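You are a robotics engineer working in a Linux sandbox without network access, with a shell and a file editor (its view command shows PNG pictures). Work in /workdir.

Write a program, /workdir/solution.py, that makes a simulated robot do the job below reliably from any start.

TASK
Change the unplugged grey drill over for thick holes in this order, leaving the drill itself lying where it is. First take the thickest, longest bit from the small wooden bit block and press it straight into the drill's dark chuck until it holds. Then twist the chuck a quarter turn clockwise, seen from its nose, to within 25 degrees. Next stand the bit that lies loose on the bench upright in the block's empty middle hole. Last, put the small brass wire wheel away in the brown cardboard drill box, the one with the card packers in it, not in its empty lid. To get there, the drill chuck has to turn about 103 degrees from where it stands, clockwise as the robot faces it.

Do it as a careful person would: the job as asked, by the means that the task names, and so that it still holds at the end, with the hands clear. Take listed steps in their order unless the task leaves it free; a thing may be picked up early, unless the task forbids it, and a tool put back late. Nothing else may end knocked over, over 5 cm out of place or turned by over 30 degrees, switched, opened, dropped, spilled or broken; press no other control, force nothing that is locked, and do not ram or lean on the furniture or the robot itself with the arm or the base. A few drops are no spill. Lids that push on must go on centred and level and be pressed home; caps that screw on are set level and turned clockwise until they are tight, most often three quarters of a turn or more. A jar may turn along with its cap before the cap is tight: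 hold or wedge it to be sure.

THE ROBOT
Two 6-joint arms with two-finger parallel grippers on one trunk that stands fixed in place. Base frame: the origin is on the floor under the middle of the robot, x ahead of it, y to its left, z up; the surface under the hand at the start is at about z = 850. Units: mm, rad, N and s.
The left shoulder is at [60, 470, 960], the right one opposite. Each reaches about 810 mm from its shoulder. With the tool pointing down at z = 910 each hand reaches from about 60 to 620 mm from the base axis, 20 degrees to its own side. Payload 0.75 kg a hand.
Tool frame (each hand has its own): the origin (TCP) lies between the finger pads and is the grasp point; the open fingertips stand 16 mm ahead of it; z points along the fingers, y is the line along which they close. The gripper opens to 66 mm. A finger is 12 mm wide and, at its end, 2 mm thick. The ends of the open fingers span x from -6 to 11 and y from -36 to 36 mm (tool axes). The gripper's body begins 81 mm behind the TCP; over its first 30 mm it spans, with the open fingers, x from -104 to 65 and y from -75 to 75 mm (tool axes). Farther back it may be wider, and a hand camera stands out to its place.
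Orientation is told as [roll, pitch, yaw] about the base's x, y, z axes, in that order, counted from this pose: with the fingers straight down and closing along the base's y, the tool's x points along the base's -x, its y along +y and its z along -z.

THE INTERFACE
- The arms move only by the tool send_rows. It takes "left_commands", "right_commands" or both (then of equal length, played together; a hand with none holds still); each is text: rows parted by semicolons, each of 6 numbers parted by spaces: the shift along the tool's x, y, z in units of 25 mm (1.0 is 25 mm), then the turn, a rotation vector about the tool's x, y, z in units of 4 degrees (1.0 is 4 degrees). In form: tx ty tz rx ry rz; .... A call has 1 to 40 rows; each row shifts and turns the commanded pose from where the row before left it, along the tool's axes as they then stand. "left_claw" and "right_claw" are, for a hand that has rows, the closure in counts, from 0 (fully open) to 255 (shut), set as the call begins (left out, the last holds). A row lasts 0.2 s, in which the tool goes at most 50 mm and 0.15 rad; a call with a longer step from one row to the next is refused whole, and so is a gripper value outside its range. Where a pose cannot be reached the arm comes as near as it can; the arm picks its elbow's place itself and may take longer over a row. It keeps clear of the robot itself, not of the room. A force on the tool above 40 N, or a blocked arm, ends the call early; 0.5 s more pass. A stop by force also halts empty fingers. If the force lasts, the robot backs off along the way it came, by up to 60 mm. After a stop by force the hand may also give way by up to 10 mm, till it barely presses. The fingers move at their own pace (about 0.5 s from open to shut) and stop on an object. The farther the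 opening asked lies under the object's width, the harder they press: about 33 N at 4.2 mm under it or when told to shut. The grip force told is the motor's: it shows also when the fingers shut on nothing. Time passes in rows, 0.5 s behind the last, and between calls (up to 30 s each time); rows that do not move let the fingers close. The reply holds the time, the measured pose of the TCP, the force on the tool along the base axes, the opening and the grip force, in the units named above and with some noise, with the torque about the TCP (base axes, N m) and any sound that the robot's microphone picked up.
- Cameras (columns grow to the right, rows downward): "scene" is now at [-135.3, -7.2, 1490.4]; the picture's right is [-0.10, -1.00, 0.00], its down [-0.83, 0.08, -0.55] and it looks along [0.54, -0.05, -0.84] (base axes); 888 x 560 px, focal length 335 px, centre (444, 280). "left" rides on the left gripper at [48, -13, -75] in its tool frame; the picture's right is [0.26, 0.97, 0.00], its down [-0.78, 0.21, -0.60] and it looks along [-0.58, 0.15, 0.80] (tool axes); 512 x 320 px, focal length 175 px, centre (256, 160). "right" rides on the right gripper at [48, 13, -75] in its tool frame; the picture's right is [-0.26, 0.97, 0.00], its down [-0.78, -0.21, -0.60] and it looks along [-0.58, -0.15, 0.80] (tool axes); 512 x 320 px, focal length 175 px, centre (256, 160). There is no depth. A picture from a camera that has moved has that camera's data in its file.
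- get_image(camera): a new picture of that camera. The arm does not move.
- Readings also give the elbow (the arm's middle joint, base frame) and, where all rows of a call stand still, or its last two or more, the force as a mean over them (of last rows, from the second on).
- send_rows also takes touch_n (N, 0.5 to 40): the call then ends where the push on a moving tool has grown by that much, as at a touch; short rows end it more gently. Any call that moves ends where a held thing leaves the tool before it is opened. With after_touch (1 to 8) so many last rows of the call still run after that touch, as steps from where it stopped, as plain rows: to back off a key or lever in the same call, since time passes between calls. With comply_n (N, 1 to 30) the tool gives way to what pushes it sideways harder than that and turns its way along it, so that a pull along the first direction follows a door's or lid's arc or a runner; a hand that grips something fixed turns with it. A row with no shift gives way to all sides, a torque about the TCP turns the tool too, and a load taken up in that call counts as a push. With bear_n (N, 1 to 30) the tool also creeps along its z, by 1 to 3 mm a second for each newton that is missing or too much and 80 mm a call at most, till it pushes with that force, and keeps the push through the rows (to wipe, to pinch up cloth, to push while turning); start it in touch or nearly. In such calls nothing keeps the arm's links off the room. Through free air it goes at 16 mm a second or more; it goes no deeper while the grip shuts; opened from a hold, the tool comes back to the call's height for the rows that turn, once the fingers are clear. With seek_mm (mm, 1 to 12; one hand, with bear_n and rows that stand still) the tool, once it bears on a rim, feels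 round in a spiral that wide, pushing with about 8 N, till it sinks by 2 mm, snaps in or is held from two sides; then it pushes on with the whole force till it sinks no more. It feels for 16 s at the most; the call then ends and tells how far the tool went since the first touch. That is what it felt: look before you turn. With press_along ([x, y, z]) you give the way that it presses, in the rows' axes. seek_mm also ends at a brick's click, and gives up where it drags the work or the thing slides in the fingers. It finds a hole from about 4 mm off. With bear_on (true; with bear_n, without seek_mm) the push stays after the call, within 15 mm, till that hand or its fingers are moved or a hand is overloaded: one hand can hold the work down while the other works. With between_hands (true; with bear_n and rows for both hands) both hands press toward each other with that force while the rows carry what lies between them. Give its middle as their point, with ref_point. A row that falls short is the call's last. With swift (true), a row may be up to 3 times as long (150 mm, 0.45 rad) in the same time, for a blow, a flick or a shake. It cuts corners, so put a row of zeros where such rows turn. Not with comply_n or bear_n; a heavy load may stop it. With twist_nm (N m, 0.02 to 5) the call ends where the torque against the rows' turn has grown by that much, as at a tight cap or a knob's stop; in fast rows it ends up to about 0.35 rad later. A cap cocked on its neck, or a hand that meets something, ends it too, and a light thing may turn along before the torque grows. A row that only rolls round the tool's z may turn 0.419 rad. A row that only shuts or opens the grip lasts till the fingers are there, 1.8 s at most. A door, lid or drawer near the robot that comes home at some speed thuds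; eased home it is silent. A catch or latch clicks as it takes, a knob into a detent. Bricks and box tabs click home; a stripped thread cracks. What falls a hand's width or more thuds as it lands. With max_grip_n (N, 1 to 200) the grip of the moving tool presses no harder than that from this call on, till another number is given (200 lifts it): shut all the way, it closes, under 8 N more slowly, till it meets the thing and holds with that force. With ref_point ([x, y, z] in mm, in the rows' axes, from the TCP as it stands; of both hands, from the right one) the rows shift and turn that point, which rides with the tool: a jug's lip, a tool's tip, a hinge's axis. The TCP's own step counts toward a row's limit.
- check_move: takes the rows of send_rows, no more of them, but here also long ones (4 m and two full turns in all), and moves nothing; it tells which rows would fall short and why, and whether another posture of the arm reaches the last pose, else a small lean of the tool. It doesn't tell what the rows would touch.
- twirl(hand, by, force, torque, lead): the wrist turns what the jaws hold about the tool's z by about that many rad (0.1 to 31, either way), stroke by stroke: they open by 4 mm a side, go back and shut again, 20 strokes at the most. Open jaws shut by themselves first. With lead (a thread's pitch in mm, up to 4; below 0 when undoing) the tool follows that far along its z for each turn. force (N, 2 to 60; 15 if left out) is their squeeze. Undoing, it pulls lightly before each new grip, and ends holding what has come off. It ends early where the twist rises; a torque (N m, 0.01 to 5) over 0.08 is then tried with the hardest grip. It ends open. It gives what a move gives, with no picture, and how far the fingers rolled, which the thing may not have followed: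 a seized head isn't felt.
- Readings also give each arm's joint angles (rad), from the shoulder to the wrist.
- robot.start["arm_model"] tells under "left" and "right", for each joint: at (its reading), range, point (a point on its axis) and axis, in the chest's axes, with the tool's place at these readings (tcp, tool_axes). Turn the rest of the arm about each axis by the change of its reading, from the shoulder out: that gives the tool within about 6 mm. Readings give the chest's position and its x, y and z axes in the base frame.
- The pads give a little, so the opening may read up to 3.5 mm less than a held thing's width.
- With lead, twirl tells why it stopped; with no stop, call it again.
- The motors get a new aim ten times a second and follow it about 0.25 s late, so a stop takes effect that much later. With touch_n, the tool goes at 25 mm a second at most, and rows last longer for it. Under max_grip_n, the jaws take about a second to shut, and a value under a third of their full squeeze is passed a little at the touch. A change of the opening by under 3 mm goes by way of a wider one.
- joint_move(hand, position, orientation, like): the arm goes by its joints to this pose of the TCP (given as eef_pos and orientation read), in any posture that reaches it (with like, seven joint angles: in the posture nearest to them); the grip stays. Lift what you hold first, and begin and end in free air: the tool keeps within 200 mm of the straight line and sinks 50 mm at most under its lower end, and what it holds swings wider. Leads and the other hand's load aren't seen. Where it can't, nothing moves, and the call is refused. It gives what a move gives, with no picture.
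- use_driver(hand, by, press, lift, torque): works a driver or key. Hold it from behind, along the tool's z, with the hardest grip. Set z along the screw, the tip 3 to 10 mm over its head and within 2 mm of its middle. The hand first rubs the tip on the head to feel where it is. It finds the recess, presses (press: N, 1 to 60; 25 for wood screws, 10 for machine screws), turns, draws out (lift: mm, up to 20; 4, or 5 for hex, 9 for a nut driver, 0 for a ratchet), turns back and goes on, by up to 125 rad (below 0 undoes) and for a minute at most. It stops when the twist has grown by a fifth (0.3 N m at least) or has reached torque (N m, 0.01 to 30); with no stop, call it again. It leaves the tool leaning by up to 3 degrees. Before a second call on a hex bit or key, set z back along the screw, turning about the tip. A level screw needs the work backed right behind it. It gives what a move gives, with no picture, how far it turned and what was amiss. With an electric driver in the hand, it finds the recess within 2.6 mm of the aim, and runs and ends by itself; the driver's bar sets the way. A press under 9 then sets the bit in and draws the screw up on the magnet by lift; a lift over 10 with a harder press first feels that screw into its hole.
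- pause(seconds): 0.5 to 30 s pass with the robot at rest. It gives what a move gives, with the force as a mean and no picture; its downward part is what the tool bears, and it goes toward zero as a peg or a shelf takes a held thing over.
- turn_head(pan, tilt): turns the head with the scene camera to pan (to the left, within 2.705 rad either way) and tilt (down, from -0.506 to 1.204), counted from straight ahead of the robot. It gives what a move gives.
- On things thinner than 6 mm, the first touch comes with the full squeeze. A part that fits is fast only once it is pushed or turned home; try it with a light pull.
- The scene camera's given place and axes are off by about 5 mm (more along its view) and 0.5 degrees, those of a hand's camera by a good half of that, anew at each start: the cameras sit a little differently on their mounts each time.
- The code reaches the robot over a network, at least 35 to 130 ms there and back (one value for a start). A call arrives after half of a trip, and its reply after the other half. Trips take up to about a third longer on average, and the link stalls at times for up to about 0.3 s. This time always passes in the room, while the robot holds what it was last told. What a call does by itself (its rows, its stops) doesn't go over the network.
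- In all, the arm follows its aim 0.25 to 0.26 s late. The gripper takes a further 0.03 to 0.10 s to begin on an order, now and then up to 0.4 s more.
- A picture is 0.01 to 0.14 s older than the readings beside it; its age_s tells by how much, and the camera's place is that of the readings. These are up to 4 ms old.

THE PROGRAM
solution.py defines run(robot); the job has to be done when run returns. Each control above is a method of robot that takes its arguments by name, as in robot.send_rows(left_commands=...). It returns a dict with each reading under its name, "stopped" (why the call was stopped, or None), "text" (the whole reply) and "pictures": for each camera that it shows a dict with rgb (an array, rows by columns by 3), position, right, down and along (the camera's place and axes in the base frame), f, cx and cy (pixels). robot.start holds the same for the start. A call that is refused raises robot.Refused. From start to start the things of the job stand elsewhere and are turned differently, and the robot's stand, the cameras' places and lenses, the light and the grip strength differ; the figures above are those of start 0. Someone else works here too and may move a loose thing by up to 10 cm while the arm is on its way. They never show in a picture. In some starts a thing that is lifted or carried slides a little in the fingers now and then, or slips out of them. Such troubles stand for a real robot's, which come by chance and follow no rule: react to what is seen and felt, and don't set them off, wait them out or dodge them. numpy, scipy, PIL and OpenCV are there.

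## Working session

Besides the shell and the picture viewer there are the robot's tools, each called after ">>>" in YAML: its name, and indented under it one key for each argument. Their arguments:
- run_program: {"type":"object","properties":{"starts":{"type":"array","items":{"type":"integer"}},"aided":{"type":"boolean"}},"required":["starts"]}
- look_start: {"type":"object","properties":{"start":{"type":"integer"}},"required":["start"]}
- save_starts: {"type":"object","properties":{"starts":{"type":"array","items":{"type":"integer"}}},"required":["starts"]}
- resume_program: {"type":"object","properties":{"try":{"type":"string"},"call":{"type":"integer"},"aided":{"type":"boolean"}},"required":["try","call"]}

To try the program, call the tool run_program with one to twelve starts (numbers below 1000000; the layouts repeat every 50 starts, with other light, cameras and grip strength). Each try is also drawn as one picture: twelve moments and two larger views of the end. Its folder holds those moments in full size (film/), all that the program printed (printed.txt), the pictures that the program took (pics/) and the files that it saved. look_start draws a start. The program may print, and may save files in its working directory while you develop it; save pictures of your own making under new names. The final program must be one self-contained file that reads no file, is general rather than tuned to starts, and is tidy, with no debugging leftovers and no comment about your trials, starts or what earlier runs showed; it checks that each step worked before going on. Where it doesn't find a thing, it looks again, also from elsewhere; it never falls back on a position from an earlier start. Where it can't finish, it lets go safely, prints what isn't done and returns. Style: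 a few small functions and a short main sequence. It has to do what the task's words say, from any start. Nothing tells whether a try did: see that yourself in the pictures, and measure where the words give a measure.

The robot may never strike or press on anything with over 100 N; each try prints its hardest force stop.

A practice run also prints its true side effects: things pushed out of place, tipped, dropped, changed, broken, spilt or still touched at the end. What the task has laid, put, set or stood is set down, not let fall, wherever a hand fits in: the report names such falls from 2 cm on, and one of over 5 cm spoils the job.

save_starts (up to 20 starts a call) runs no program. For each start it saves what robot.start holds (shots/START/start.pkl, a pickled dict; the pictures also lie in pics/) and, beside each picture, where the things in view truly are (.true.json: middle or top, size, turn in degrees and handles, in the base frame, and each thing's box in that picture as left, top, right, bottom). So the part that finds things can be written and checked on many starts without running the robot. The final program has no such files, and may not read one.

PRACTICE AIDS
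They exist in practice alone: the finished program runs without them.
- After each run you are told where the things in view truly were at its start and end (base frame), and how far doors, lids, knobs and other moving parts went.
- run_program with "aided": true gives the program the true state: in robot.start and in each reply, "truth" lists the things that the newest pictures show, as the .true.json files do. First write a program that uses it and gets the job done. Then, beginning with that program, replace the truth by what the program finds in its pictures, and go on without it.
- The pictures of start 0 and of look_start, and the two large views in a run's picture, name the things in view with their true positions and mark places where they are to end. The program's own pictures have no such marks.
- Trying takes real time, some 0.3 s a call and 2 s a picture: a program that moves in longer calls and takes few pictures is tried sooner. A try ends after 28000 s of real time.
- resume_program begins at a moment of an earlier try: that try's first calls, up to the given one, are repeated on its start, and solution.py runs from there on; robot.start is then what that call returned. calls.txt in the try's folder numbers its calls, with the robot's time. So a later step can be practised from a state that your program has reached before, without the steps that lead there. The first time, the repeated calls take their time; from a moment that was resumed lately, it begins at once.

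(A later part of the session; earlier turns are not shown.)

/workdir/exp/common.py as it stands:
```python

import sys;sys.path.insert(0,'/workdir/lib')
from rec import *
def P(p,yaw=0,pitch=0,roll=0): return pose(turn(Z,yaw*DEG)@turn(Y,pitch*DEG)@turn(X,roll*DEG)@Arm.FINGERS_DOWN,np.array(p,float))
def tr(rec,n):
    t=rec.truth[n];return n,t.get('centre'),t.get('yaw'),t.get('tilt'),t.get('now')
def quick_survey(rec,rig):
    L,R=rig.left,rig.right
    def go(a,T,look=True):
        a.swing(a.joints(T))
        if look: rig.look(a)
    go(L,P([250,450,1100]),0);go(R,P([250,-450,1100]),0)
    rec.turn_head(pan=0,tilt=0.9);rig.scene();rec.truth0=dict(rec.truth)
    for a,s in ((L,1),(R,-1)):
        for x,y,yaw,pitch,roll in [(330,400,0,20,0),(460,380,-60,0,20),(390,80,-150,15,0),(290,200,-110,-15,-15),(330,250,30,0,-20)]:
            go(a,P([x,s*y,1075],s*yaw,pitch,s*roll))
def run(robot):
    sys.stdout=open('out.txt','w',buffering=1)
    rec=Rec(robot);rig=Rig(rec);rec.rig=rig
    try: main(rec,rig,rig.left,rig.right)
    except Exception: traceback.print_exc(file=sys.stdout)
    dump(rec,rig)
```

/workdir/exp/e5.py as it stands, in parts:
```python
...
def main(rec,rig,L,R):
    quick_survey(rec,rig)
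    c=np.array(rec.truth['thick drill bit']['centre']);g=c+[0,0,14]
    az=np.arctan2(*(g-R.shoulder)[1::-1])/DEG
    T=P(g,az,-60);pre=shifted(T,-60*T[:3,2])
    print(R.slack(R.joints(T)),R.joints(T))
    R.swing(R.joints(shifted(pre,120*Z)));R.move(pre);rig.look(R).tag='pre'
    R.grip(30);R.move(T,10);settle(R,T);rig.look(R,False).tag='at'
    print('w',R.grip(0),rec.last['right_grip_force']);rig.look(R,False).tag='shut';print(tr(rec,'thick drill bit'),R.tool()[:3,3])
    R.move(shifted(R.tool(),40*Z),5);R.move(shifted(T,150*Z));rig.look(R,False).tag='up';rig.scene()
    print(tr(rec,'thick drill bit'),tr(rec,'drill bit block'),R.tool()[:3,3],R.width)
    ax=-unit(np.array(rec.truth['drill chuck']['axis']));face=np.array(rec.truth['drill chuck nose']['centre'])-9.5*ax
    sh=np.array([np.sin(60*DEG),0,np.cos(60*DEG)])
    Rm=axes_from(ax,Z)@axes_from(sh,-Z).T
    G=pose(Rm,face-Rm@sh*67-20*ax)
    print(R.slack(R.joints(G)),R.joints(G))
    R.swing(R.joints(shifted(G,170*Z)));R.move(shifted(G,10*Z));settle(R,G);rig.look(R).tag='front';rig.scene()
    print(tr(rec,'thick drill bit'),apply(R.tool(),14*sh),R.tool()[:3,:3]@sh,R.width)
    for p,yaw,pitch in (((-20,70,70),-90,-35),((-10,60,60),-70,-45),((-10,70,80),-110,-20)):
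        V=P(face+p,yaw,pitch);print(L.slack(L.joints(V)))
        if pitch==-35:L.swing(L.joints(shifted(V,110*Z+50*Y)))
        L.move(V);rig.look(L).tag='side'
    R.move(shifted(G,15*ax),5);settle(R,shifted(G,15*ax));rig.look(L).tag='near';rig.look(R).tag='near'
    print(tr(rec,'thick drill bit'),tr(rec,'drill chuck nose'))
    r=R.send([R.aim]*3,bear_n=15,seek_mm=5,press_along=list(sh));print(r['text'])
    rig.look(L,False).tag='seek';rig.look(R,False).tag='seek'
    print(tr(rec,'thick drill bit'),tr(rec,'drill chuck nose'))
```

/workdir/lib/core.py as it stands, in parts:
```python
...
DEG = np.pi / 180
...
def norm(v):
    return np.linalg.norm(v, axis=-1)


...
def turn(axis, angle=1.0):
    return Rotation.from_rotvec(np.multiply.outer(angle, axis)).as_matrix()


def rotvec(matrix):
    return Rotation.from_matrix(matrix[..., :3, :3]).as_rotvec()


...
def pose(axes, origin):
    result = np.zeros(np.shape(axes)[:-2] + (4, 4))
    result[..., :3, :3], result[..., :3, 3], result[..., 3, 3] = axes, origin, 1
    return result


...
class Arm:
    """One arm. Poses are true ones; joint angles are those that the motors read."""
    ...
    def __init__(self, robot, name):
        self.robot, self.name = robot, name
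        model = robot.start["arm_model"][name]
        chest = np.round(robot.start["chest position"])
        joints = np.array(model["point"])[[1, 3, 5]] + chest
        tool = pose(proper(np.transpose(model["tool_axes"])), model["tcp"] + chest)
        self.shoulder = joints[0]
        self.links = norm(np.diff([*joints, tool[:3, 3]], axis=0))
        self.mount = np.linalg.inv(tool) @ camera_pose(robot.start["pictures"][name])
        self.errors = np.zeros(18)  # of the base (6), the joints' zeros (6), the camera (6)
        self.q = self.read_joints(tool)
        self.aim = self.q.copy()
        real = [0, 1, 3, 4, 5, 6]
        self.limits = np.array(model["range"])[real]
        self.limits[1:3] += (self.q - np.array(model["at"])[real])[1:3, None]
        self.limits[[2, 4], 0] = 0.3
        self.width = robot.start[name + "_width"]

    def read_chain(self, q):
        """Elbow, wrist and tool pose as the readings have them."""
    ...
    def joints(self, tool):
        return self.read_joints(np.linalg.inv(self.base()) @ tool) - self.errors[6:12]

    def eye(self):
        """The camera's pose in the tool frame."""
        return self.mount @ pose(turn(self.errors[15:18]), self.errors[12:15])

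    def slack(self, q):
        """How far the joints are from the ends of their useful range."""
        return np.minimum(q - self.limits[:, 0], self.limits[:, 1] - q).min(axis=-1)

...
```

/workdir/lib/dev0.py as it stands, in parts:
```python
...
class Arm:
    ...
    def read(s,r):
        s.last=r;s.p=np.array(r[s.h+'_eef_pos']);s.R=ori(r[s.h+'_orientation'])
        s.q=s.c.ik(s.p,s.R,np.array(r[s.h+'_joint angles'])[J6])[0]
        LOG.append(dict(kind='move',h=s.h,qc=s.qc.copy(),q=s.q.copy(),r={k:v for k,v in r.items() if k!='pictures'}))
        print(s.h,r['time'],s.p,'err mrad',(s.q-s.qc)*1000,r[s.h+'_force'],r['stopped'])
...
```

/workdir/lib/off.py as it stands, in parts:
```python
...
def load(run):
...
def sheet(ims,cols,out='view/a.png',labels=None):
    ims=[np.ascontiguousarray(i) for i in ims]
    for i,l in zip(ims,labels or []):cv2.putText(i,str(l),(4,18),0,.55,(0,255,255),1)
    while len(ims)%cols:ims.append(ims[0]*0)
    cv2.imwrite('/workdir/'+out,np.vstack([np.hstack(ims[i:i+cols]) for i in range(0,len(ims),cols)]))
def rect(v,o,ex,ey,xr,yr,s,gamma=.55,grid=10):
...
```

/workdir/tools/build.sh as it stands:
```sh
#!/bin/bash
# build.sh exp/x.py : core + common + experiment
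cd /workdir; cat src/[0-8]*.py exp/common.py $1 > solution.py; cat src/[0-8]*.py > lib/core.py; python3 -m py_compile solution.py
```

```bash
cd /workdir && tail -n 30 runs/013_start*/out.txt; python3 - <<'E'
import sys;sys.path.insert(0,'lib')
from off import *
rig,D=load('013_start0');print(rig.right.limits)
E
```

```text
==> runs/013_start0/out.txt <==
-0.1062662198369404 [ 0.13  0.27  2.18  3.16  0.39 -3.13]
Traceback (most recent call last):
  File "solution.py", line 340, in run
    try: main(rec,rig,rig.left,rig.right)
         ~~~~^^^^^^^^^^^^^^^^^^^^^^^^^^^^
  File "solution.py", line 356, in main
    R.grip(30);R.move(T,10);settle(R,T);rig.look(R,False).tag='at'
               ~~~~~~^^^^^^
  File "solution.py", line 183, in move
    return self.follow(self.joints(straight(self.tool(), goal, step)), **options)
           ~~~~~~~~~~~^^^^^^^^^^^^^^^^^^^^^^^^^^^^^^^^^^^^^^^^^^^^^^^^^^^^^^^^^^^
  File "solution.py", line 173, in follow
    return self.send([*aims, aims[-1]], **options)
           ~~~~~~~~~^^^^^^^^^^^^^^^^^^^^^^^^^^^^^^
  File "solution.py", line 162, in send
    reply = self.note(self.robot.send_rows(**{self.name + "_commands": text}, **options))
                      ~~~~~~~~~~~~~~~~~~~~^^^^^^^^^^^^^^^^^^^^^^^^^^^^^^^^^^^^^^^^^^^^^^
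  File "/workdir/lib/rec.py", line 13, in f
    r=getattr(s._r,n)(**k);s._note(r);s.last=r
Refused: row 1 steps farther than a row can; nothing moved

==> runs/013_start2/out.txt <==
-0.07111246932603699 [ 0.31 -0.27  2.7   3.13  0.34 -3.09]
Traceback (most recent call last):
  File "solution.py", line 340, in run
    try: main(rec,rig,rig.left,rig.right)
         ~~~~^^^^^^^^^^^^^^^^^^^^^^^^^^^^
  File "solution.py", line 356, in main
    R.grip(30);R.move(T,10);settle(R,T);rig.look(R,False).tag='at'
                            ~~~~~~^^^^^
  File "solution.py", line 347, in settle
    a.move(T,5)
    ~~~~~~^^^^^
  File "solution.py", line 183, in move
    return self.follow(self.joints(straight(self.tool(), goal, step)), **options)
           ~~~~~~~~~~~^^^^^^^^^^^^^^^^^^^^^^^^^^^^^^^^^^^^^^^^^^^^^^^^^^^^^^^^^^^
  File "solution.py", line 173, in follow
    return self.send([*aims, aims[-1]], **options)
           ~~~~~~~~~^^^^^^^^^^^^^^^^^^^^^^^^^^^^^^
  File "solution.py", line 162, in send
    reply = self.note(self.robot.send_rows(**{self.name + "_commands": text}, **options))
                      ~~~~~~~~~~~~~~~~~~~~^^^^^^^^^^^^^^^^^^^^^^^^^^^^^^^^^^^^^^^^^^^^^^
  File "/workdir/lib/rec.py", line 13, in f
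    r=getattr(s._r,n)(**k);s._note(r);s.last=r
Refused: row 1 steps farther than a row can; nothing moved
[[-3.05  3.05]
 [-1.62  1.42]
 [ 0.3   2.91]
 [-3.05  3.05]
 [ 0.3   2.2 ]
 [-3.05  3.05]]
```

```bash
cd /workdir && python3 - <<'E'
import re
s=open('exp/e5.py').read()
s=s.replace("""    az=np.arctan2(*(g-R.shoulder)[1::-1])/DEG
""","""    az=np.arctan2(*(g-R.shoulder)[1::-1])/DEG+40
""")
open('exp/e5.py','w').write(s)
import sys;sys.path.insert(0,'lib')
from off import *
def P(p,yaw=0,pitch=0,roll=0): return pose(turn(Z,yaw*DEG)@turn(Y,pitch*DEG)@turn(X,roll*DEG)@Arm.FINGERS_DOWN,np.array(p,float))
rig,D=load('013_start0');R=rig.right;L=rig.left
for g in ([503,-406,925],[328,-369,925],[556,-127,925]):
  for az in range(-90,151,30):
    q=R.joints(P(g,az,-60));print(g,az,q,R.slack(q).round(2))
for face in ([346,-62,873],[357,-19,883]):
  for p,yaw,pitch in (((-20,70,70),-90,-35),((-10,60,60),-70,-45),((-10,70,80),-110,-20)):
    q=L.joints(P(np.add(face,p),yaw,pitch));print(q,L.slack(q))
print(D['start']['arm_model']['right']['range'])
E
tools/build.sh exp/e5.py
```

```text
[503, -406, 925] -90 [ 0.47  0.87  1.16 -0.86  1.75  2.22] 0.45
[503, -406, 925] -60 [ 0.52  0.62  1.61 -1.11  1.31  2.17] 0.8
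[503, -406, 925] -30 [ 0.46  0.41  1.97 -1.53  0.85  2.22] 0.55
[503, -406, 925] 0 [ 0.21  0.28  2.16 -2.57  0.42  2.75] 0.12
[503, -406, 925] 30 [-0.09  0.32  2.1   2.    0.6  -2.36] 0.3
[503, -406, 925] 60 [-0.25  0.5   1.82  1.36  1.06 -2.17] 0.76
[503, -406, 925] 90 [-0.26  0.73  1.41  1.04  1.51 -2.17] 0.69
[503, -406, 925] 120 [-0.18  0.99  0.94  0.83  1.96 -2.25] 0.24
[503, -406, 925] 150 [-0.05  1.3   0.33  0.67  2.44 -2.37] -0.24
[328, -369, 925] -90 [ 0.78  0.54  1.75 -0.63  1.74  2.59] 0.46
[328, -369, 925] -60 [ 0.92  0.36  2.05 -0.9   1.47  2.48] 0.58
[328, -369, 925] -30 [ 0.99  0.13  2.37 -1.24  1.17  2.42] 0.55
[328, -369, 925] 0 [ 0.79 -0.14  2.64 -1.81  0.74  2.41] 0.28
[328, -369, 925] 30 [ 0.1  -0.23  2.69  2.33  0.52 -2.57] 0.22
[328, -369, 925] 60 [-0.28  0.03  2.48  1.46  1.05 -2.39] 0.44
[328, -369, 925] 90 [-0.28  0.28  2.16  1.07  1.37 -2.44] 0.61
[328, -369, 925] 120 [-0.15  0.48  1.86  0.78  1.65 -2.53] 0.53
[328, -369, 925] 150 [ 0.02  0.63  1.6   0.53  1.89 -2.68] 0.31
[556, -127, 925] -90 [ 0.79  1.47  0.01 -0.91  2.34  1.96] -0.29
[556, -127, 925] -60 [ 0.86  1.46  0.01 -1.02  1.96  1.67] -0.29
[556, -127, 925] -30 [ 0.87  1.04  0.82 -1.07  1.33  1.76] 0.37
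[556, -127, 925] 0 [ 0.8   0.77  1.34 -1.35  0.73  1.81] 0.43
[556, -127, 925] 30 [ 0.62  0.66  1.54 -2.35  0.18  2.44] -0.12
[556, -127, 925] 60 [ 0.42  0.72  1.43  1.54  0.56 -1.83] 0.26
[556, -127, 925] 90 [ 0.31  0.94  1.02  1.19  1.14 -1.77] 0.48
[556, -127, 925] 120 [ 0.3   1.46  0.01  1.09  1.84 -1.58] -0.29
[556, -127, 925] 150 [ 0.36  1.47  0.01  1.02  2.23 -1.85] -0.29
[-0.93  0.54  1.42 -0.55  0.73  0.96] 0.43083997576583827
[-0.99  0.51  1.6  -0.59  0.3   0.72] -0.000893450856336131
[-0.93  0.71  1.03 -0.31  1.21  1.06] 0.70667032953788
[-0.84  0.45  1.53 -0.59  0.76  1.07] 0.46173546067135135
[-0.9   0.41  1.71 -0.74  0.34  0.93] 0.03525698127588289
[-0.86  0.61  1.17 -0.33  1.2   1.15] 0.8093508202018842
[[-3.05433, 3.05433], [-1.81514, 1.22173], [0.0, 0.0], [0.03491, 3.10669], [-3.05433, 3.05433], [-1.8326, 2.19911], [-3.05433, 3.05433]]
```

>>> run_program:
  starts: [0,2]
  aided: true

```text
start 0: the program ran to its end; ended at 118 s after 58 calls; force stops 0; side effects: bit tipped; bit is still touched; picture: runs/014_start0/film.png
truly, at the start (base frame, mm): drill chuck nose middle [355.0, -66.0, 874.0], turned 92.0 degrees; drill chuck middle [374.0, -73.0, 877.0], turned to 12.8 degrees (shut 0.0, open 360.0); medium drill bit middle [316.0, -280.0, 853.0], turned -90.0 degrees; bit block slot top [476.0, -374.0, 857.0], turned -50.0 degrees; wire wheel middle [391.0, 198.0, 874.0], turned 69.0 degrees; cardboard drill box top [619.0, 210.0, 853.0], turned -85.0 degrees; thin drill bit middle [449.0, -342.0, 899.0], turned -50.0 degrees; thick drill bit middle [503.0, -406.0, 911.0], turned -50.0 degrees; drill bit block middle [476.0, -374.0, 865.0], turned -50.0 degrees; electric drill middle [485.0, -79.0, 892.0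], turned -21.0 degrees; drill trigger middle [518.0, -78.0, 896.0], slid to -0.0 (shut 0.0, open 7.0); drill plug middle [567.0, -214.0, 872.0], turned -102.0 degrees; grey drill cord middle [547.0, -80.0, 911.0]; wood chip middle [543.0, -495.0, 852.0], turned -120.0 degrees; cardboard drill box middle [619.0, 210.0, 887.0], turned -85.0 degrees; cartridge fuse middle [384.0, -620.0, 857.0], turned -80.0 degrees
truly, at the end (base frame, mm): drill chuck nose middle [386.0, -72.0, 875.0], turned 105.0 degrees; drill chuck middle [405.0, -79.0, 877.0], turned to 3.4 degrees (shut 0.0, open 360.0); medium drill bit middle [316.0, -280.0, 853.0], turned -90.0 degrees; bit block slot top [471.0, -369.0, 857.0], turned -51.0 degrees; wire wheel middle [391.0, 198.0, 874.0], turned 69.0 degrees; cardboard drill box top [619.0, 210.0, 853.0], turned -85.0 degrees; thick drill bit middle [329.0, -53.0, 872.0], turned 72.0 degrees; electric drill middle [517.0, -80.0, 889.0], turned -19.0 degrees; drill trigger middle [550.0, -78.0, 893.0], slid to -0.0 (shut 0.0, open 7.0); grey drill cord middle [574.0, -77.0, 907.0]; thin drill bit middle [444.0, -336.0, 899.0], turned -53.0 degrees; drill plug middle [619.0, -202.0, 872.0], turned -79.0 degrees; cardboard drill box middle [619.0, 210.0, 887.0], turned -85.0 degrees; drill bit block middle [471.0, -369.0, 865.0], turned -51.0 degrees; multimeter dial middle [784.0, 14.0, 889.0], turned to 0.0 degrees (shut 0.0, open 180.0); red test lead middle [786.0, 15.0, 888.0]
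truly, parts that move: drill chuck turns from 0 (shut) to 360 (open) degrees: 12.8 at the start, 3.4 to 12.8 on the way, 3.4 at the end; drill trigger slides from 0 (shut) to 7 (open) mm: -0 at the start, -0 to -0 on the way, -0 at the end; blue charger black clamp lever turns from 0 (shut) to 28 (open) degrees: -0 at the start, -0 to -0 on the way, -0 at the end; multimeter dial turns from 0 (shut) to 180 (open) degrees: 0 at the start, 0 to 0 on the way, 0 at the end

start 2: the program ran to its end; ended at 112 s after 59 calls; force stops 0; side effects: bit tipped; bit is still touched; picture: runs/014_start2/film.png
truly, at the start (base frame, mm): drill chuck nose middle [367.0, -19.0, 883.0], turned 89.0 degrees; drill chuck middle [387.0, -19.0, 883.0], turned to 1.2 degrees (shut 0.0, open 360.0); medium drill bit middle [316.0, -230.0, 853.0], turned -90.0 degrees; bit block slot top [370.0, -375.0, 857.0], turned 172.0 degrees; wire wheel middle [249.0, 142.0, 874.0], turned 158.0 degrees; cardboard drill box top [619.0, 260.0, 853.0], turned -85.0 degrees; thick drill bit middle [328.0, -369.0, 911.0], turned 172.0 degrees; thin drill bit middle [412.0, -381.0, 899.0], turned 172.0 degrees; drill bit block middle [370.0, -375.0, 865.0], turned 172.0 degrees; electric drill middle [494.0, 14.0, 877.0], turned -1.0 degrees; grey drill cord middle [541.0, -216.0, 896.0]; drill trigger middle [525.0, 26.0, 874.0], slid to -0.0 (shut 0.0, open 7.0); drill plug middle [584.0, -150.0, 871.0], turned -90.0 degrees; wood chip middle [543.0, -445.0, 852.0], turned -120.0 degrees
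truly, at the end (base frame, mm): drill chuck nose middle [415.0, -14.0, 884.0], turned 88.0 degrees; drill chuck middle [436.0, -14.0, 884.0], turned to 20.9 degrees (shut 0.0, open 360.0); medium drill bit middle [316.0, -230.0, 853.0], turned -90.0 degrees; bit block slot top [369.0, -375.0, 857.0], turned 172.0 degrees; wire wheel middle [249.0, 142.0, 874.0], turned 158.0 degrees; cardboard drill box top [619.0, 260.0, 853.0], turned -85.0 degrees; thick drill bit middle [374.0, -12.0, 898.0], turned -89.0 degrees; electric drill middle [543.0, 17.0, 877.0], turned -2.0 degrees; drill plug middle [584.0, -150.0, 871.0], turned -90.0 degrees; grey drill cord middle [549.0, -211.0, 896.0]; cardboard drill box middle [619.0, 260.0, 887.0], turned -85.0 degrees; drill bit block middle [369.0, -375.0, 865.0], turned 172.0 degrees; long card packer middle [685.0, 284.0, 871.0], turned -85.0 degrees; multimeter dial middle [784.0, 64.0, 889.0], turned to 0.0 degrees (shut 0.0, open 180.0); yellow multimeter middle [782.0, 76.0, 871.0], turned -82.0 degrees; red test lead middle [786.0, 65.0, 888.0]
truly, parts that move: drill chuck turns from 0 (shut) to 360 (open) degrees: 1.2 at the start, 1.2 to 21 on the way, 20.9 at the end; drill trigger slides from 0 (shut) to 7 (open) mm: -0 at the start, -0 to -0 on the way, -0 at the end; inner bench outlet switch turns from 0 (shut) to 48 (open) degrees: 0 at the start, 0 to 0 on the way, 0 at the end; multimeter dial turns from 0 (shut) to 180 (open) degrees: 0 at the start, 0 to 0 on the way, 0 at the end
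```

```bash
cd /workdir && tail -n 60 runs/014_start*/out.txt
```

```text
==> runs/014_start0/out.txt <==
0.5821734893644126 [-0.21  0.42  1.95  1.55  0.88 -2.19]
  err [ 0.09  0.9  -0.99]
w 6.6 33.1
('thick drill bit', [499.0, -404.0, 912.0], -62.0, 1, None) [ 502.9  -405.2   924.32]
('thick drill bit', [497.0, -406.0, 1059.0], -62.0, 1, None) ('drill bit block', [471.0, -369.0, 865.0], -51.0, 0, None) [ 501.29 -406.65 1071.61] 6.6
0.5968384849796379 [ 1.35  0.82  1.24 -0.62  1.31 -1.14]
  err [0.65 0.2  0.86]
('thick drill bit', [274.0, -37.0, 862.0], 70.0, 95, None) [279.04 -36.04 866.84] [ 0.93 -0.36  0.11] 6.6
0.4350694990533505
0.003265976172905638
0.7052392735085614
  err [0.11 0.06 0.01]
('thick drill bit', [287.0, -43.0, 863.0], 70.0, 95, None) ('drill chuck nose', [355.0, -66.0, 874.0], 92.0, 96, None)
time: 118.0
left_eef_pos: [343.8, 7.9, 964.3]
left_orientation: [0.035, -0.365, -1.904]
left_force: [6.8, -2.1, 4.7]
left_mean force: [2.09, 1.76, 1.75]
left_ft_torque: [0.27, 0.06, 0.04]
left_width: 64.7
left_grip_force: 0.0
left_joint angles: [0.918, 0.506, 0.0, 1.208, 0.302, 1.208, -1.058]
left_elbow: [179.1, 309.4, 1195.7]
right_eef_pos: [325.7, -60.6, 875.3]
right_orientation: [-0.019, 0.585, 2.798]
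right_force: [-10.2, 30.1, -9.9]
right_mean force: [-12.65, 12.84, -6.28]
right_ft_torque: [-0.7, -0.37, 0.22]
right_width: 6.6
right_grip_force: 32.8
right_joint angles: [1.222, 0.548, 0.0, 1.518, -0.653, 1.141, -1.281]
right_elbow: [132.3, -275.9, 1185.2]
right joints allow a turn about the tool's z of: [4.189, -1.745]
the right tool went since the first touch: [8.6, -4.0, 5.8]
chest position: [-0.0, -0.0, 959.9]
chest axes: [[1.0, 0.0, 0.0002], [0.0, 1.0, -0.0001], [-0.0002, 0.0001, 1.0]]
head pan, tilt: [0.0, 0.901]
('thick drill bit', [329.0, -53.0, 872.0], 72.0, 87, None) ('drill chuck nose', [386.0, -72.0, 875.0], 105.0, 96, None)

==> runs/014_start2/out.txt <==
0.4533921204010589 [-0.3   0.04  2.46  1.47  1.02 -2.39]
  err [-1.    1.39 -3.06]
w 5.1 20.8
('thick drill bit', [328.0, -370.0, 911.0], 172.0, 0, None) [ 327.73 -367.93  922.61]
('thick drill bit', [327.0, -373.0, 1064.0], 172.0, 1, None) ('drill bit block', [369.0, -375.0, 865.0], 172.0, 0, None) [ 326.26 -370.74 1074.6 ] 5.1
0.7241028859192986 [ 1.3   0.69  1.34 -0.52  1.05 -1.53]
  err [1.47 0.12 1.37]
('thick drill bit', [287.0, -18.0, 887.0], -90.0, 90, None) [285.93 -18.14 884.42] [ 1.   -0.01  0.01] 5.1
0.452313331818989
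0.024610924156179825
0.8104138035003269
  err [1.33 1.47 1.87]
('thick drill bit', [302.0, -17.0, 888.0], -90.0, 90, None) ('drill chuck nose', [367.0, -19.0, 883.0], 89.0, 90, None)
time: 112.1
left_eef_pos: [356.8, 54.3, 970.7]
left_orientation: [0.028, -0.377, -1.894]
left_force: [-0.5, 8.0, -0.6]
left_mean force: [-3.88, 8.16, -0.98]
left_ft_torque: [-0.19, -0.32, 0.02]
left_width: 65.3
left_grip_force: 0.0
left_joint angles: [0.829, 0.401, 0.0, 1.36, 0.337, 1.187, -1.155]
left_elbow: [174.8, 341.3, 1214.9]
right_eef_pos: [362.1, -21.0, 890.1]
right_orientation: [-0.004, 0.607, -3.131]
right_force: [-2.8, 4.8, 3.2]
right_mean force: [-10.47, -7.96, 0.76]
right_ft_torque: [-0.1, -0.22, 0.2]
right_width: 5.0
right_grip_force: 21.0
right_joint angles: [1.173, 0.572, 0.0, 1.431, -0.679, 0.984, -1.641]
right_elbow: [141.7, -273.4, 1182.9]
right joints allow a turn about the tool's z of: [4.538, -1.396]
the right tool went since the first touch: [60.9, 3.6, 3.6]
chest position: [0.1, -0.1, 959.8]
chest axes: [[1.0, 0.0, 0.0], [0.0, 1.0, 0.0], [0.0, 0.0, 1.0]]
head pan, tilt: [0.002, 0.902]
('thick drill bit', [374.0, -12.0, 898.0], -89.0, 96, None) ('drill chuck nose', [415.0, -14.0, 884.0], 88.0, 90, None)
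```

```bash
cd /workdir && python3 - <<'E'
import sys;sys.path.insert(0,'lib')
from off import *
for s,o in ((0,'a'),(2,'b')):
  rig,D=load(f'014_start{s}')
  I=[i for i,v in enumerate(rig.views) if v.tag]
  sheet([rig.views[i].rgb[...,::-1] for i in I],3,f'view/{o}.png',[f'{i} {rig.views[i].tag} {rig.views[i].arm.name}' for i in I])
E
```

```text
(no output)
```

View /workdir/view/a.png

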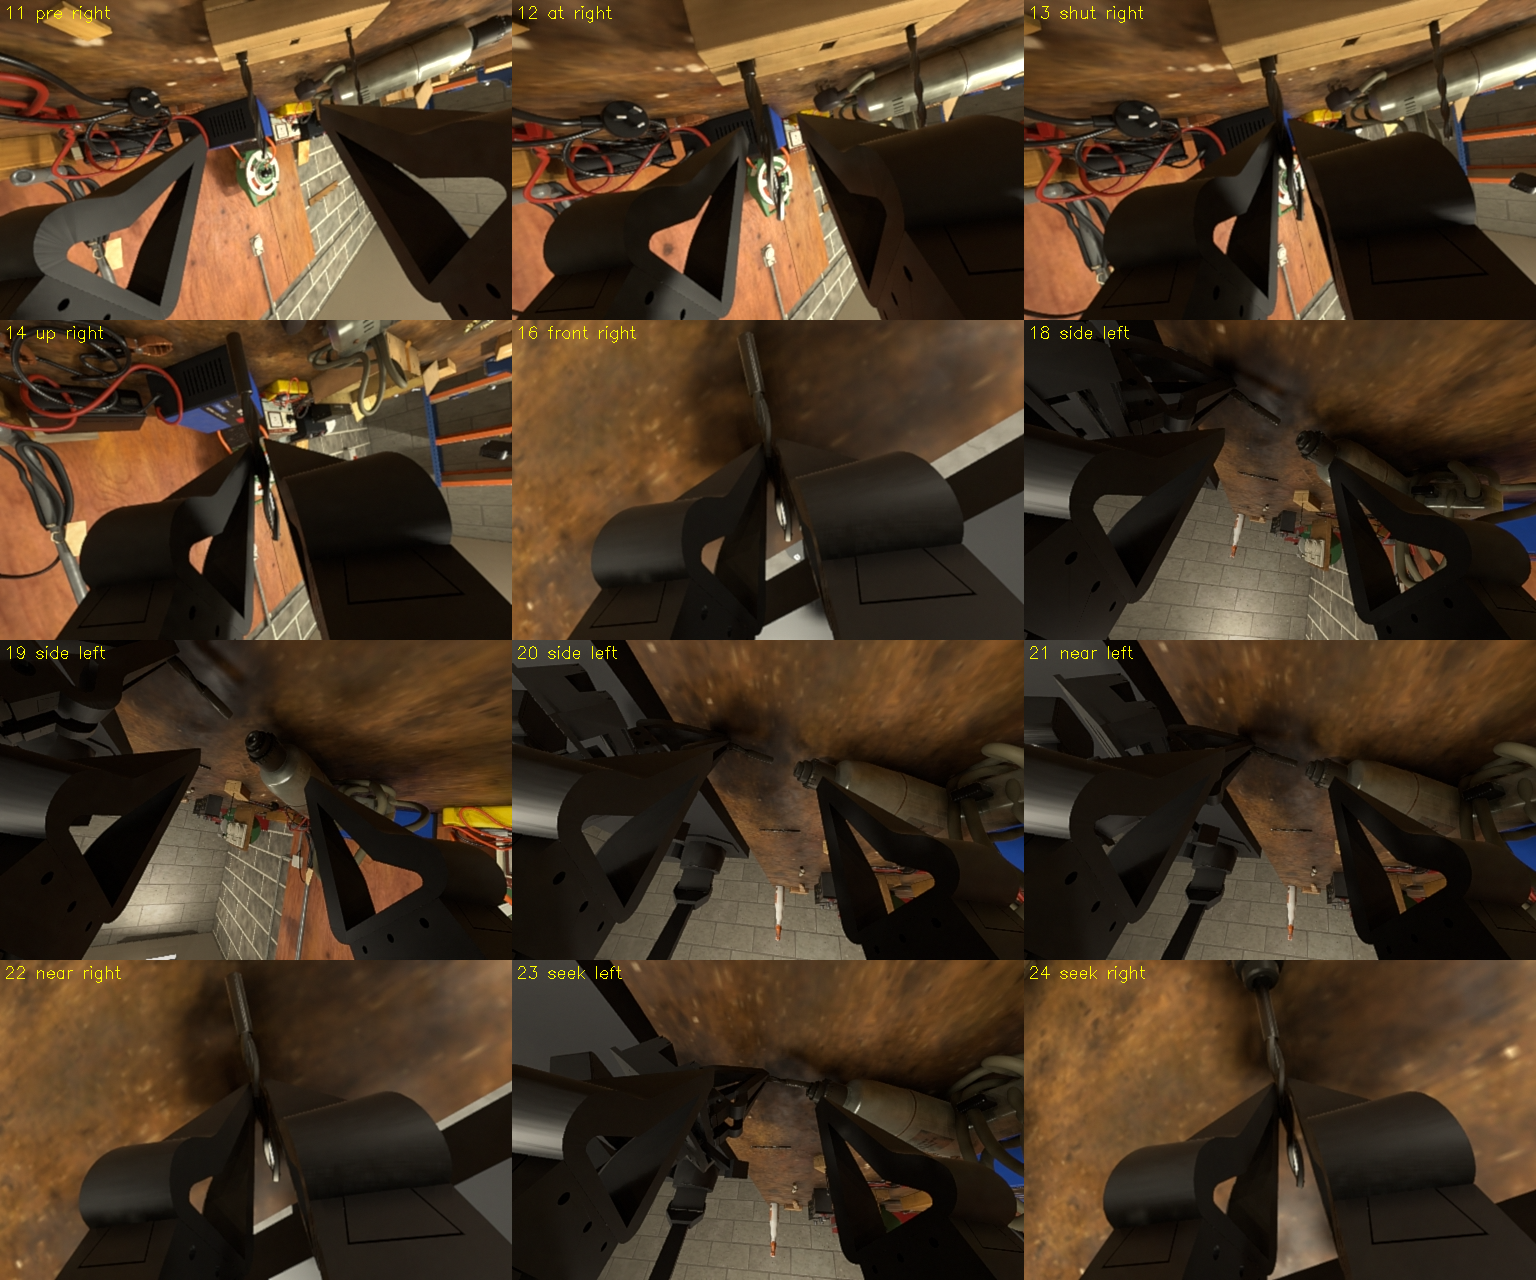

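View /workdir/view/b.png

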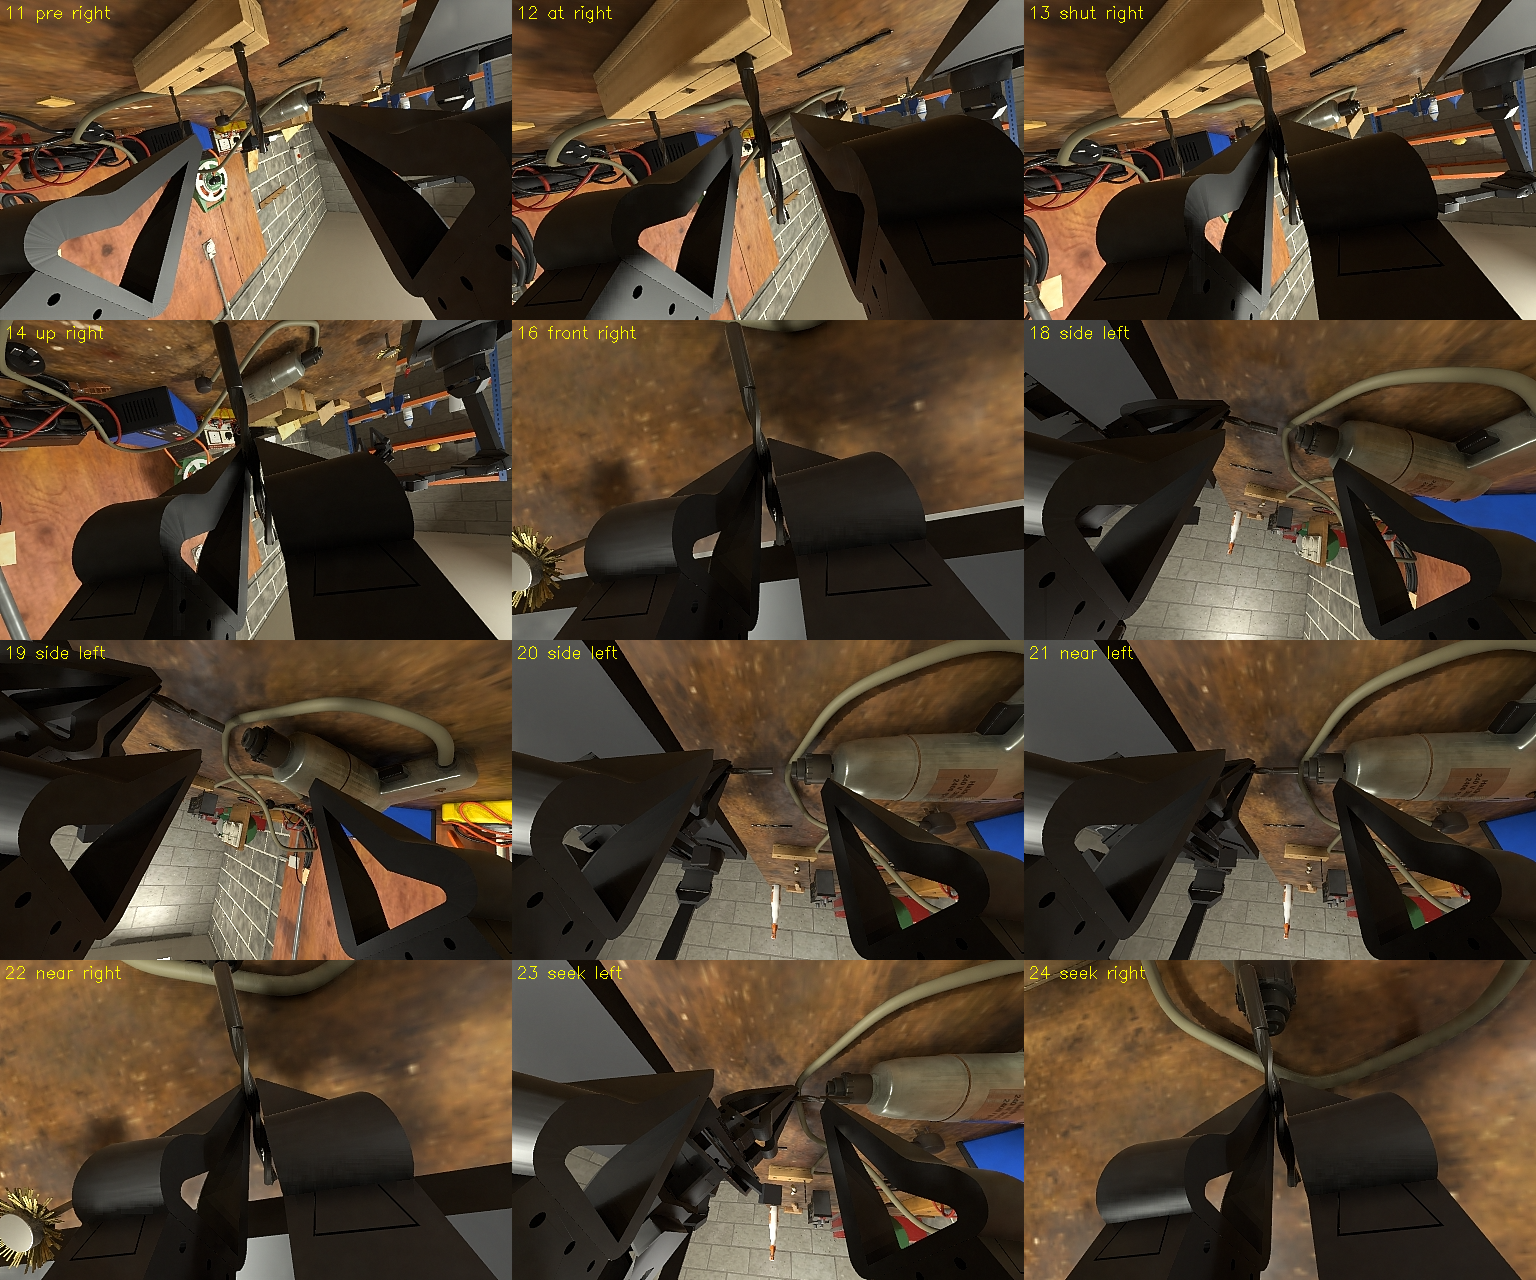

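```bash
cd /workdir && python3 - <<'E'
import sys;sys.path.insert(0,'lib')
from off import *
rig,D=load('009_start2')
f=np.array([357.5,-19,883])
ims=[rect(rig.views[i],f,-Y,-Z,(-25,25),(-25,25),12,gamma=.45,grid=5) for i in (17,18)]
sheet(ims,2)
# stiffness: regress joint torque (from force reading) on aim-q
rig,D=load('014_start2');R=rig.right
st={s[0]:s for s in D['states']}
A=[];B=[]
for i,(n,k,r) in enumerate(D['log'][:-4]):
    if 'right_commands' in k and i+1 in st:
        q,aim,w=st[i+1][1][1]
        T=R.read_chain(q)[2];J=[]
        for j in range(6):
            T2=R.read_chain(q+1e-5*np.eye(6)[j])[2];J.append(np.r_[(T2[:3,3]-T[:3,3])/1e-2,rotvec(T2@np.linalg.inv(T))/1e-5])
        A.append((aim-q)*1e3);B.append(np.array(J)@np.r_[r['right_force'],r['right_ft_torque']])
A=np.array(A);B=np.array(B)
print(np.c_[A,B])
for j in range(6):print(np.polyfit(A[:,j],B[:,j],1)*[1000,1],np.corrcoef(A[:,j],B[:,j])[0,1])
E
```

```text
[[ 11.72  -5.93  -3.29 -12.67  -1.11   6.64   0.38   0.13  -3.21   0.53  -1.42   0.02]
 [  9.8    8.73  -5.43  -4.52   7.51  10.78   0.03   0.31   3.69  -0.35   1.42   0.  ]
 [  8.76   6.92  -1.23 -13.72  -6.38   3.5   -0.38   0.15   2.26   0.16   1.89   0.04]
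 [  0.18   3.22   2.92   1.8   -5.5   -5.92  -1.28   3.34   5.97   0.16   4.94   0.  ]
 [  5.3  -25.58   9.6    1.11  -5.38  13.39  -0.73   0.45  -4.06   0.46  -2.86  -0.01]
 [  6.38 -19.64   6.94 -13.78  -7.68  14.61  -0.24   0.05  -4.04   0.48  -2.43   0.02]
 [  8.88 -15.35   2.93  -3.24 -10.32   2.98  -1.76   0.97  -2.47   0.94  -2.47   0.07]
 [ 12.13   8.17   2.64   2.91 -19.52  -0.35  -0.4   -1.16  -1.35   0.46   0.96  -0.05]
 [ 10.25   2.43   2.01   1.71 -19.89   0.38  -0.01  -1.02  -0.71   0.29   0.88   0.01]
 [ -1.55  10.76  -9.64  -9.15 -13.25  -1.62   1.03  -0.64   1.72  -0.82   1.44  -0.04]
 [ -5.89  -6.53 -10.58 -13.91  -4.23  -3.96  -0.93   2.1    0.89  -0.35  -1.41   0.08]
 [ -1.02   0.06  -8.5  -12.1  -11.15   5.99   1.84  -0.46   2.42  -0.88   1.23   0.06]
 [ -0.72   0.94  -5.43  -9.77 -11.41   2.94   1.68  -0.06   2.89  -1.05   1.3    0.04]
 [ -0.78 -13.59 -10.49 -12.44   2.74   5.    -0.44   2.67   2.73  -1.25  -1.63   0.02]
 [ 16.97 -12.78 -13.59 -12.78 -11.78  16.47  -0.22   2.13   2.04  -0.89  -1.01   0.03]
 [ -2.27   1.58   5.86   0.84  -8.39  -7.11  -1.96   1.02   4.67   0.37   3.66   0.06]
 [  2.57   5.59   7.29   3.5   -5.22   2.3    0.51  -2.26  -1.79  -0.21  -0.1    0.05]
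 [  3.03   6.37   9.73   5.41  -8.93  -0.74  -0.17  -2.68  -1.99  -0.4    0.02   0.08]
 [  3.     4.79   7.95   8.74  -5.69  -3.1   -0.37  -1.58  -1.17  -0.55   0.03  -0.04]
 [ -0.96   1.44   3.58   6.54 -10.12  -1.25  -1.35   0.73   4.95   0.45   3.56  -0.02]
 [  3.58 -31.6   14.83   1.89  -7.94   5.79   0.34   1.11  -1.64  -0.33  -1.37  -0.08]
 [  3.09 -31.26  13.93  -1.61  -6.68   3.9    0.86   0.96  -2.64  -0.06  -2.56   0.04]]
[-4.29 -0.14] -0.025094266853272026
[-49.65   0.06] -0.43092491335455607
[-177.62    0.59] -0.48472350884721976
[23.7  -0.04] 0.30335860819161997
[-56.51  -0.25] -0.16050911041467966
[-0.31  0.02] -0.04693778608540024
```

View /workdir/view/a.png

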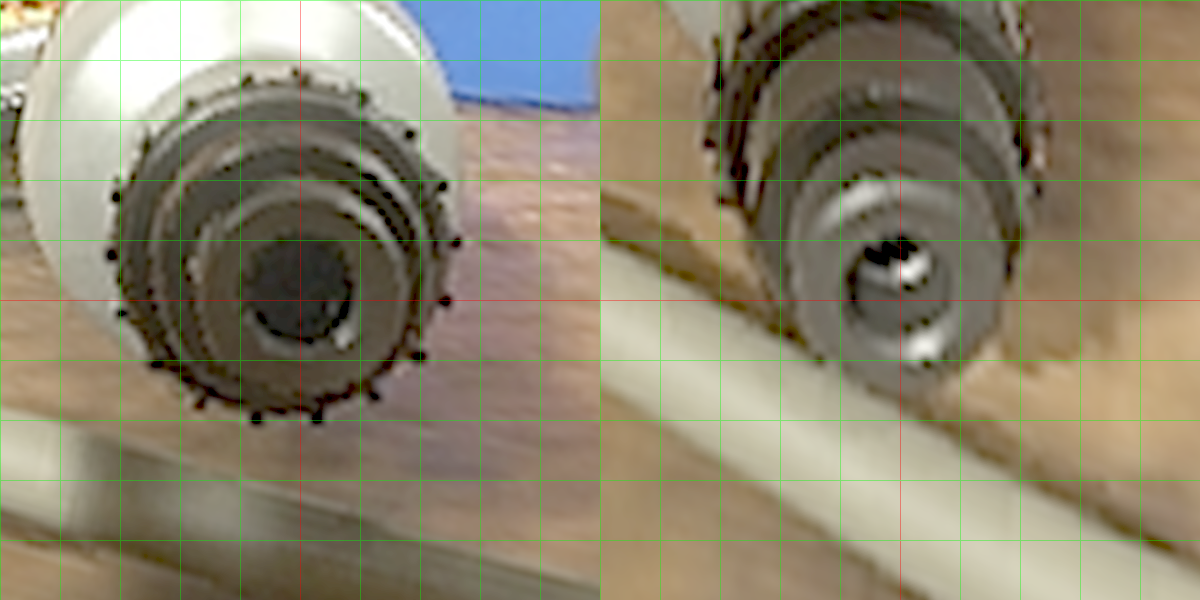

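```bash
cd /workdir && cat exp/e3.py; ls runs/011*; cat runs/011*/out.txt | head -120
```

```text
import sys;sys.path.insert(0,'/workdir/lib')
from rec import *
def P(p,yaw=0,pitch=0,roll=0): return pose(turn(Z,yaw*DEG)@turn(Y,pitch*DEG)@turn(X,roll*DEG)@Arm.FINGERS_DOWN,np.array(p,float))
def run(robot):
    sys.stdout=open('out.txt','w',buffering=1)
    np.set_printoptions(precision=1)
    rec=Rec(robot);rig=Rig(rec);L,R=rig.left,rig.right
    off=np.array(robot.start['arm_model']['right']['at'])[[0,1,3,4,5,6]]-R.q;print(off*1000)
    R.swing(R.joints(P([330,-200,1080],20,-20)));q0=R.aim.copy();p0=R.tool(q0)[:3,3]
    def jm(q,like):
        T=R.tool(q);k=dict(like=list(np.insert(q+off,2,0))) if like else {}
        R.note(rec.joint_move(hand='right',position=list(T[:3,3]),orientation=list(Rotation.from_matrix(T[:3,:3]@Arm.FINGERS_DOWN).as_euler('xyz')),**k));R.aim=q.copy()
    jm(q0,0);rec.pause(seconds=20)
    out=[]
    for like in (0,1):
      for j in (0,1,4):
        o=[]
        for d in [1]*22+[-1]*14:
            q=R.aim.copy();q[j]+=d*[.0005,.002,.001,0,.001][j];jm(q,like);o.append([R.tool(q)[:3,3],R.tool()[:3,3]])
        out.append(np.array(o))
    im=np.full((800,1500,3),255,np.uint8)
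    for k,o in enumerate(out):
        C,Pp=o[:,0],o[:,1];u=unit(C[20]-C[0]);v=unit(np.cross(u,[.3,.1,1]));w=np.cross(u,v)
        sc=250/np.abs((C-C[0])@u).max();ox,oy=20+500*(k%3),330+400*(k//3)
        for mm in range(-1,int(300/sc)):cv2.line(im,(ox,int(oy-mm*sc)),(ox+460,int(oy-mm*sc)),(220,220,220))
        for y,col in (((C-C[0])@u,(0,0,0)),((Pp-Pp[0])@u,(0,0,255)),((Pp-Pp[0])@v,(0,160,0)),((Pp-Pp[0])@w,(255,0,0))):
            pts=np.c_[ox+np.arange(len(y))*12,oy-y*sc].astype(np.int32);cv2.polylines(im,[pts],False,col)
            for p in pts:cv2.circle(im,tuple(int(a) for a in p),2,col,-1)
    cv2.imwrite('/workdir/view/a.png',im);pickle.dump(out,open('o.pkl','wb'))
calls.txt
film
film.png
o.pkl
out.txt
pics
printed.txt
solution.py
[  -0.1 -195.6  195.8    0.6    0.4   -0.8]
```

```bash
cd /workdir && python3 - <<'E'
import pickle,numpy as np,cv2
out=pickle.load(open(__import__('glob').glob('runs/011*/o.pkl')[0],'rb'))
unit=lambda v:v/np.linalg.norm(v)
im=np.full((800,1500,3),255,np.uint8)
for k,o in enumerate(out):
        C,Pp=o[:,0],o[:,1];u=unit(C[20]-C[0]);v=unit(np.cross(u,[.3,.1,1]));w=np.cross(u,v)
        sc=250/np.abs((C-C[0])@u).max();ox,oy=20+500*(k%3),330+400*(k//3)
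        for mm in range(-1,int(300/sc)):cv2.line(im,(ox,int(oy-mm*sc)),(ox+460,int(oy-mm*sc)),(220,220,220))
        for y,col in (((C-C[0])@u,(0,0,0)),((Pp-Pp[0])@u,(0,0,255)),((Pp-Pp[0])@v,(0,160,0)),((Pp-Pp[0])@w,(255,0,0))):
            pts=np.c_[ox+np.arange(len(y))*12,oy-y*sc].astype(np.int32);cv2.polylines(im,[pts],False,col)
            for p in pts:cv2.circle(im,tuple(int(a) for a in p),2,col,-1)
cv2.imwrite('/workdir/view/a.png',im)
E
cat exp/e2.py; ls runs/010*; head -c 1500 runs/010*/out.txt
```

```text
import sys;sys.path.insert(0,'/workdir/lib')
from rec import *
def P(p,yaw=0,pitch=0,roll=0): return pose(turn(Z,yaw*DEG)@turn(Y,pitch*DEG)@turn(X,roll*DEG)@Arm.FINGERS_DOWN,np.array(p,float))
def run(robot):
    sys.stdout=open('out.txt','w',buffering=1)
    np.set_printoptions(precision=1)
    rec=Rec(robot);rig=Rig(rec);L,R=rig.left,rig.right
    R.swing(R.joints(P([420,-470,1080])));q0=R.aim.copy();p0=R.tool(q0)[:3,3]
    def jm(q):
        T=R.tool(q);R.note(rec.joint_move(hand='right',position=list(T[:3,3]),orientation=list(Rotation.from_matrix(T[:3,:3]@Arm.FINGERS_DOWN).as_euler('xyz'))));R.aim=q.copy()
    for d in (.005,.012,.04):
        o=[];e=np.array([d,0,0,0,0,0])
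        for i in range(16):
            R.send([q0+e,q0+e,q0]);o.append([*(R.tool()[:3,3]-p0),*rec.last['right_force']])
        print(d);print(np.array(o).T[[0,1,2,3,5]])
    o=[]
    for i in range(12):
        jm(q0+e);jm(q0);o.append([*(R.tool()[:3,3]-p0),*rec.last['right_force']])
    print('jm');print(np.array(o).T[[0,1,2,3,5]])
    o=[]
    for i in range(10):
        R.send([q0+e*k/40 for k in [*range(1,16),*range(14,-1,-1)]]);o.append([*(R.tool()[:3,3]-p0),*rec.last['right_force']])
    print('many small');print(np.array(o).T[[0,1,2,3,5]])
calls.txt
film
film.png
out.txt
pics
printed.txt
solution.py
0.005
[[ 3.6  3.4  3.1  3.   2.9  2.8  2.7  2.8  2.7  2.6  2.6  2.4  2.3  2.4  2.4  2.4]
 [ 0.1 -0.4 -0.5 -0.5  0.  -0.4 -0.5 -0.4 -0.2  0.  -0.4 -0.3 -0.6 -0.6 -0.6 -0.6]
 [-7.5 -7.5 -8.9 -8.9 -8.8 -8.6 -8.5 -8.4 -8.2 -8.1 -8.  -7.6 -7.4 -7.1 -7.  -6.9]
 [15.1  9.9 15.8 11.7  9.8 10.  13.9  9.2  8.5 12.4  6.6 12.3 -0.7  3.2  2.6  6.8]
 [ 6.6  2.   6.2  1.3  0.4  0.2  4.6  0.1 -0.8  3.1 -0.8  1.9 -5.5 -0.8 -1.6  1.5]]
0.012
[[ 2.9  2.9  2.8  2.1  2.2  2.5  2.   1.7  1.2  2.   1.9  1.8  1.8  1.8  1.8  1.8]
 [-0.4 -0.2  0.4 -0.4 -1.3 -0.1  0.  -1.  -0.8 -0.8  0.  -0.2  1.6  1.1  0.3 -0.4]
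 [-6.8 -6.7 -6.9 -6.8 -6.4 -6.3 -6.1 -5.7 -5.3 -5.  -4.9 -4.8 -4.9 -4.8 -4.4 -4.5]
 [ 4.7  4.1  9.1 -0.2  9.   4.   0.4 -4.   2.3  3.9  4.4  7.5  2.7  2.   1.4  6.4]
 [-1.1 -0.9  2.1 -4.8  4.7 -0.9 -4.8 -8.  -0.6 -1.3 -1.   2.2 -1.  -1.4 -1.   3.5]]
0.04
[[ 1.9  2.2  2.4  2.4  2.4  2.3  2.1  2.3  2.4  2.   3.1  3.1  3.   2.9  3.   3.1]
 [ 0.5  0.   0.8  1.   1.2  1.4  1.7  0.   0.8  0.5 -1.2  0.5 -0.2  1.3  1.2  1.2]
 [-4.7 -4.6 -4.6 -4.5 -4.4 -4.2 -4.6 -4.2 -3.9 -3.8 -4.  -4.  -3.8 -3.9 -3.8 -3.4]
 [ 7.1  4.   6.9  1.4  5.4  9.5  2.1 -3.8 -3.1  1.7  3.9  3.  -0.8 -6.1  0.1 -2.4]
 [ 2.5  2.8  3.8 -0.9  3.7  5.3 -0.5 -4.4 -4.2 -1.3  3.   1.8 -2.1 -5.2 -2.1 -2.6]]
jm
[[ 1.3  1.1  0.9  0.9  0.9  0.9  0.9  0.9  0.8  0.8  0.8  0.8]
 [ 1.4  1.   1.5  1.4  1.3  1.6  1.   1.6  1.4  1.4  1.3  1.4]
 [-5.5 -5.8 -5.7 -5.8 -6.  -6.  -5.9 -5.9 -5.9 -6.  -6.  -5.8]
 [-3.5  3.   2.2  2.6  2.4  2.3  3.   2.9  
```

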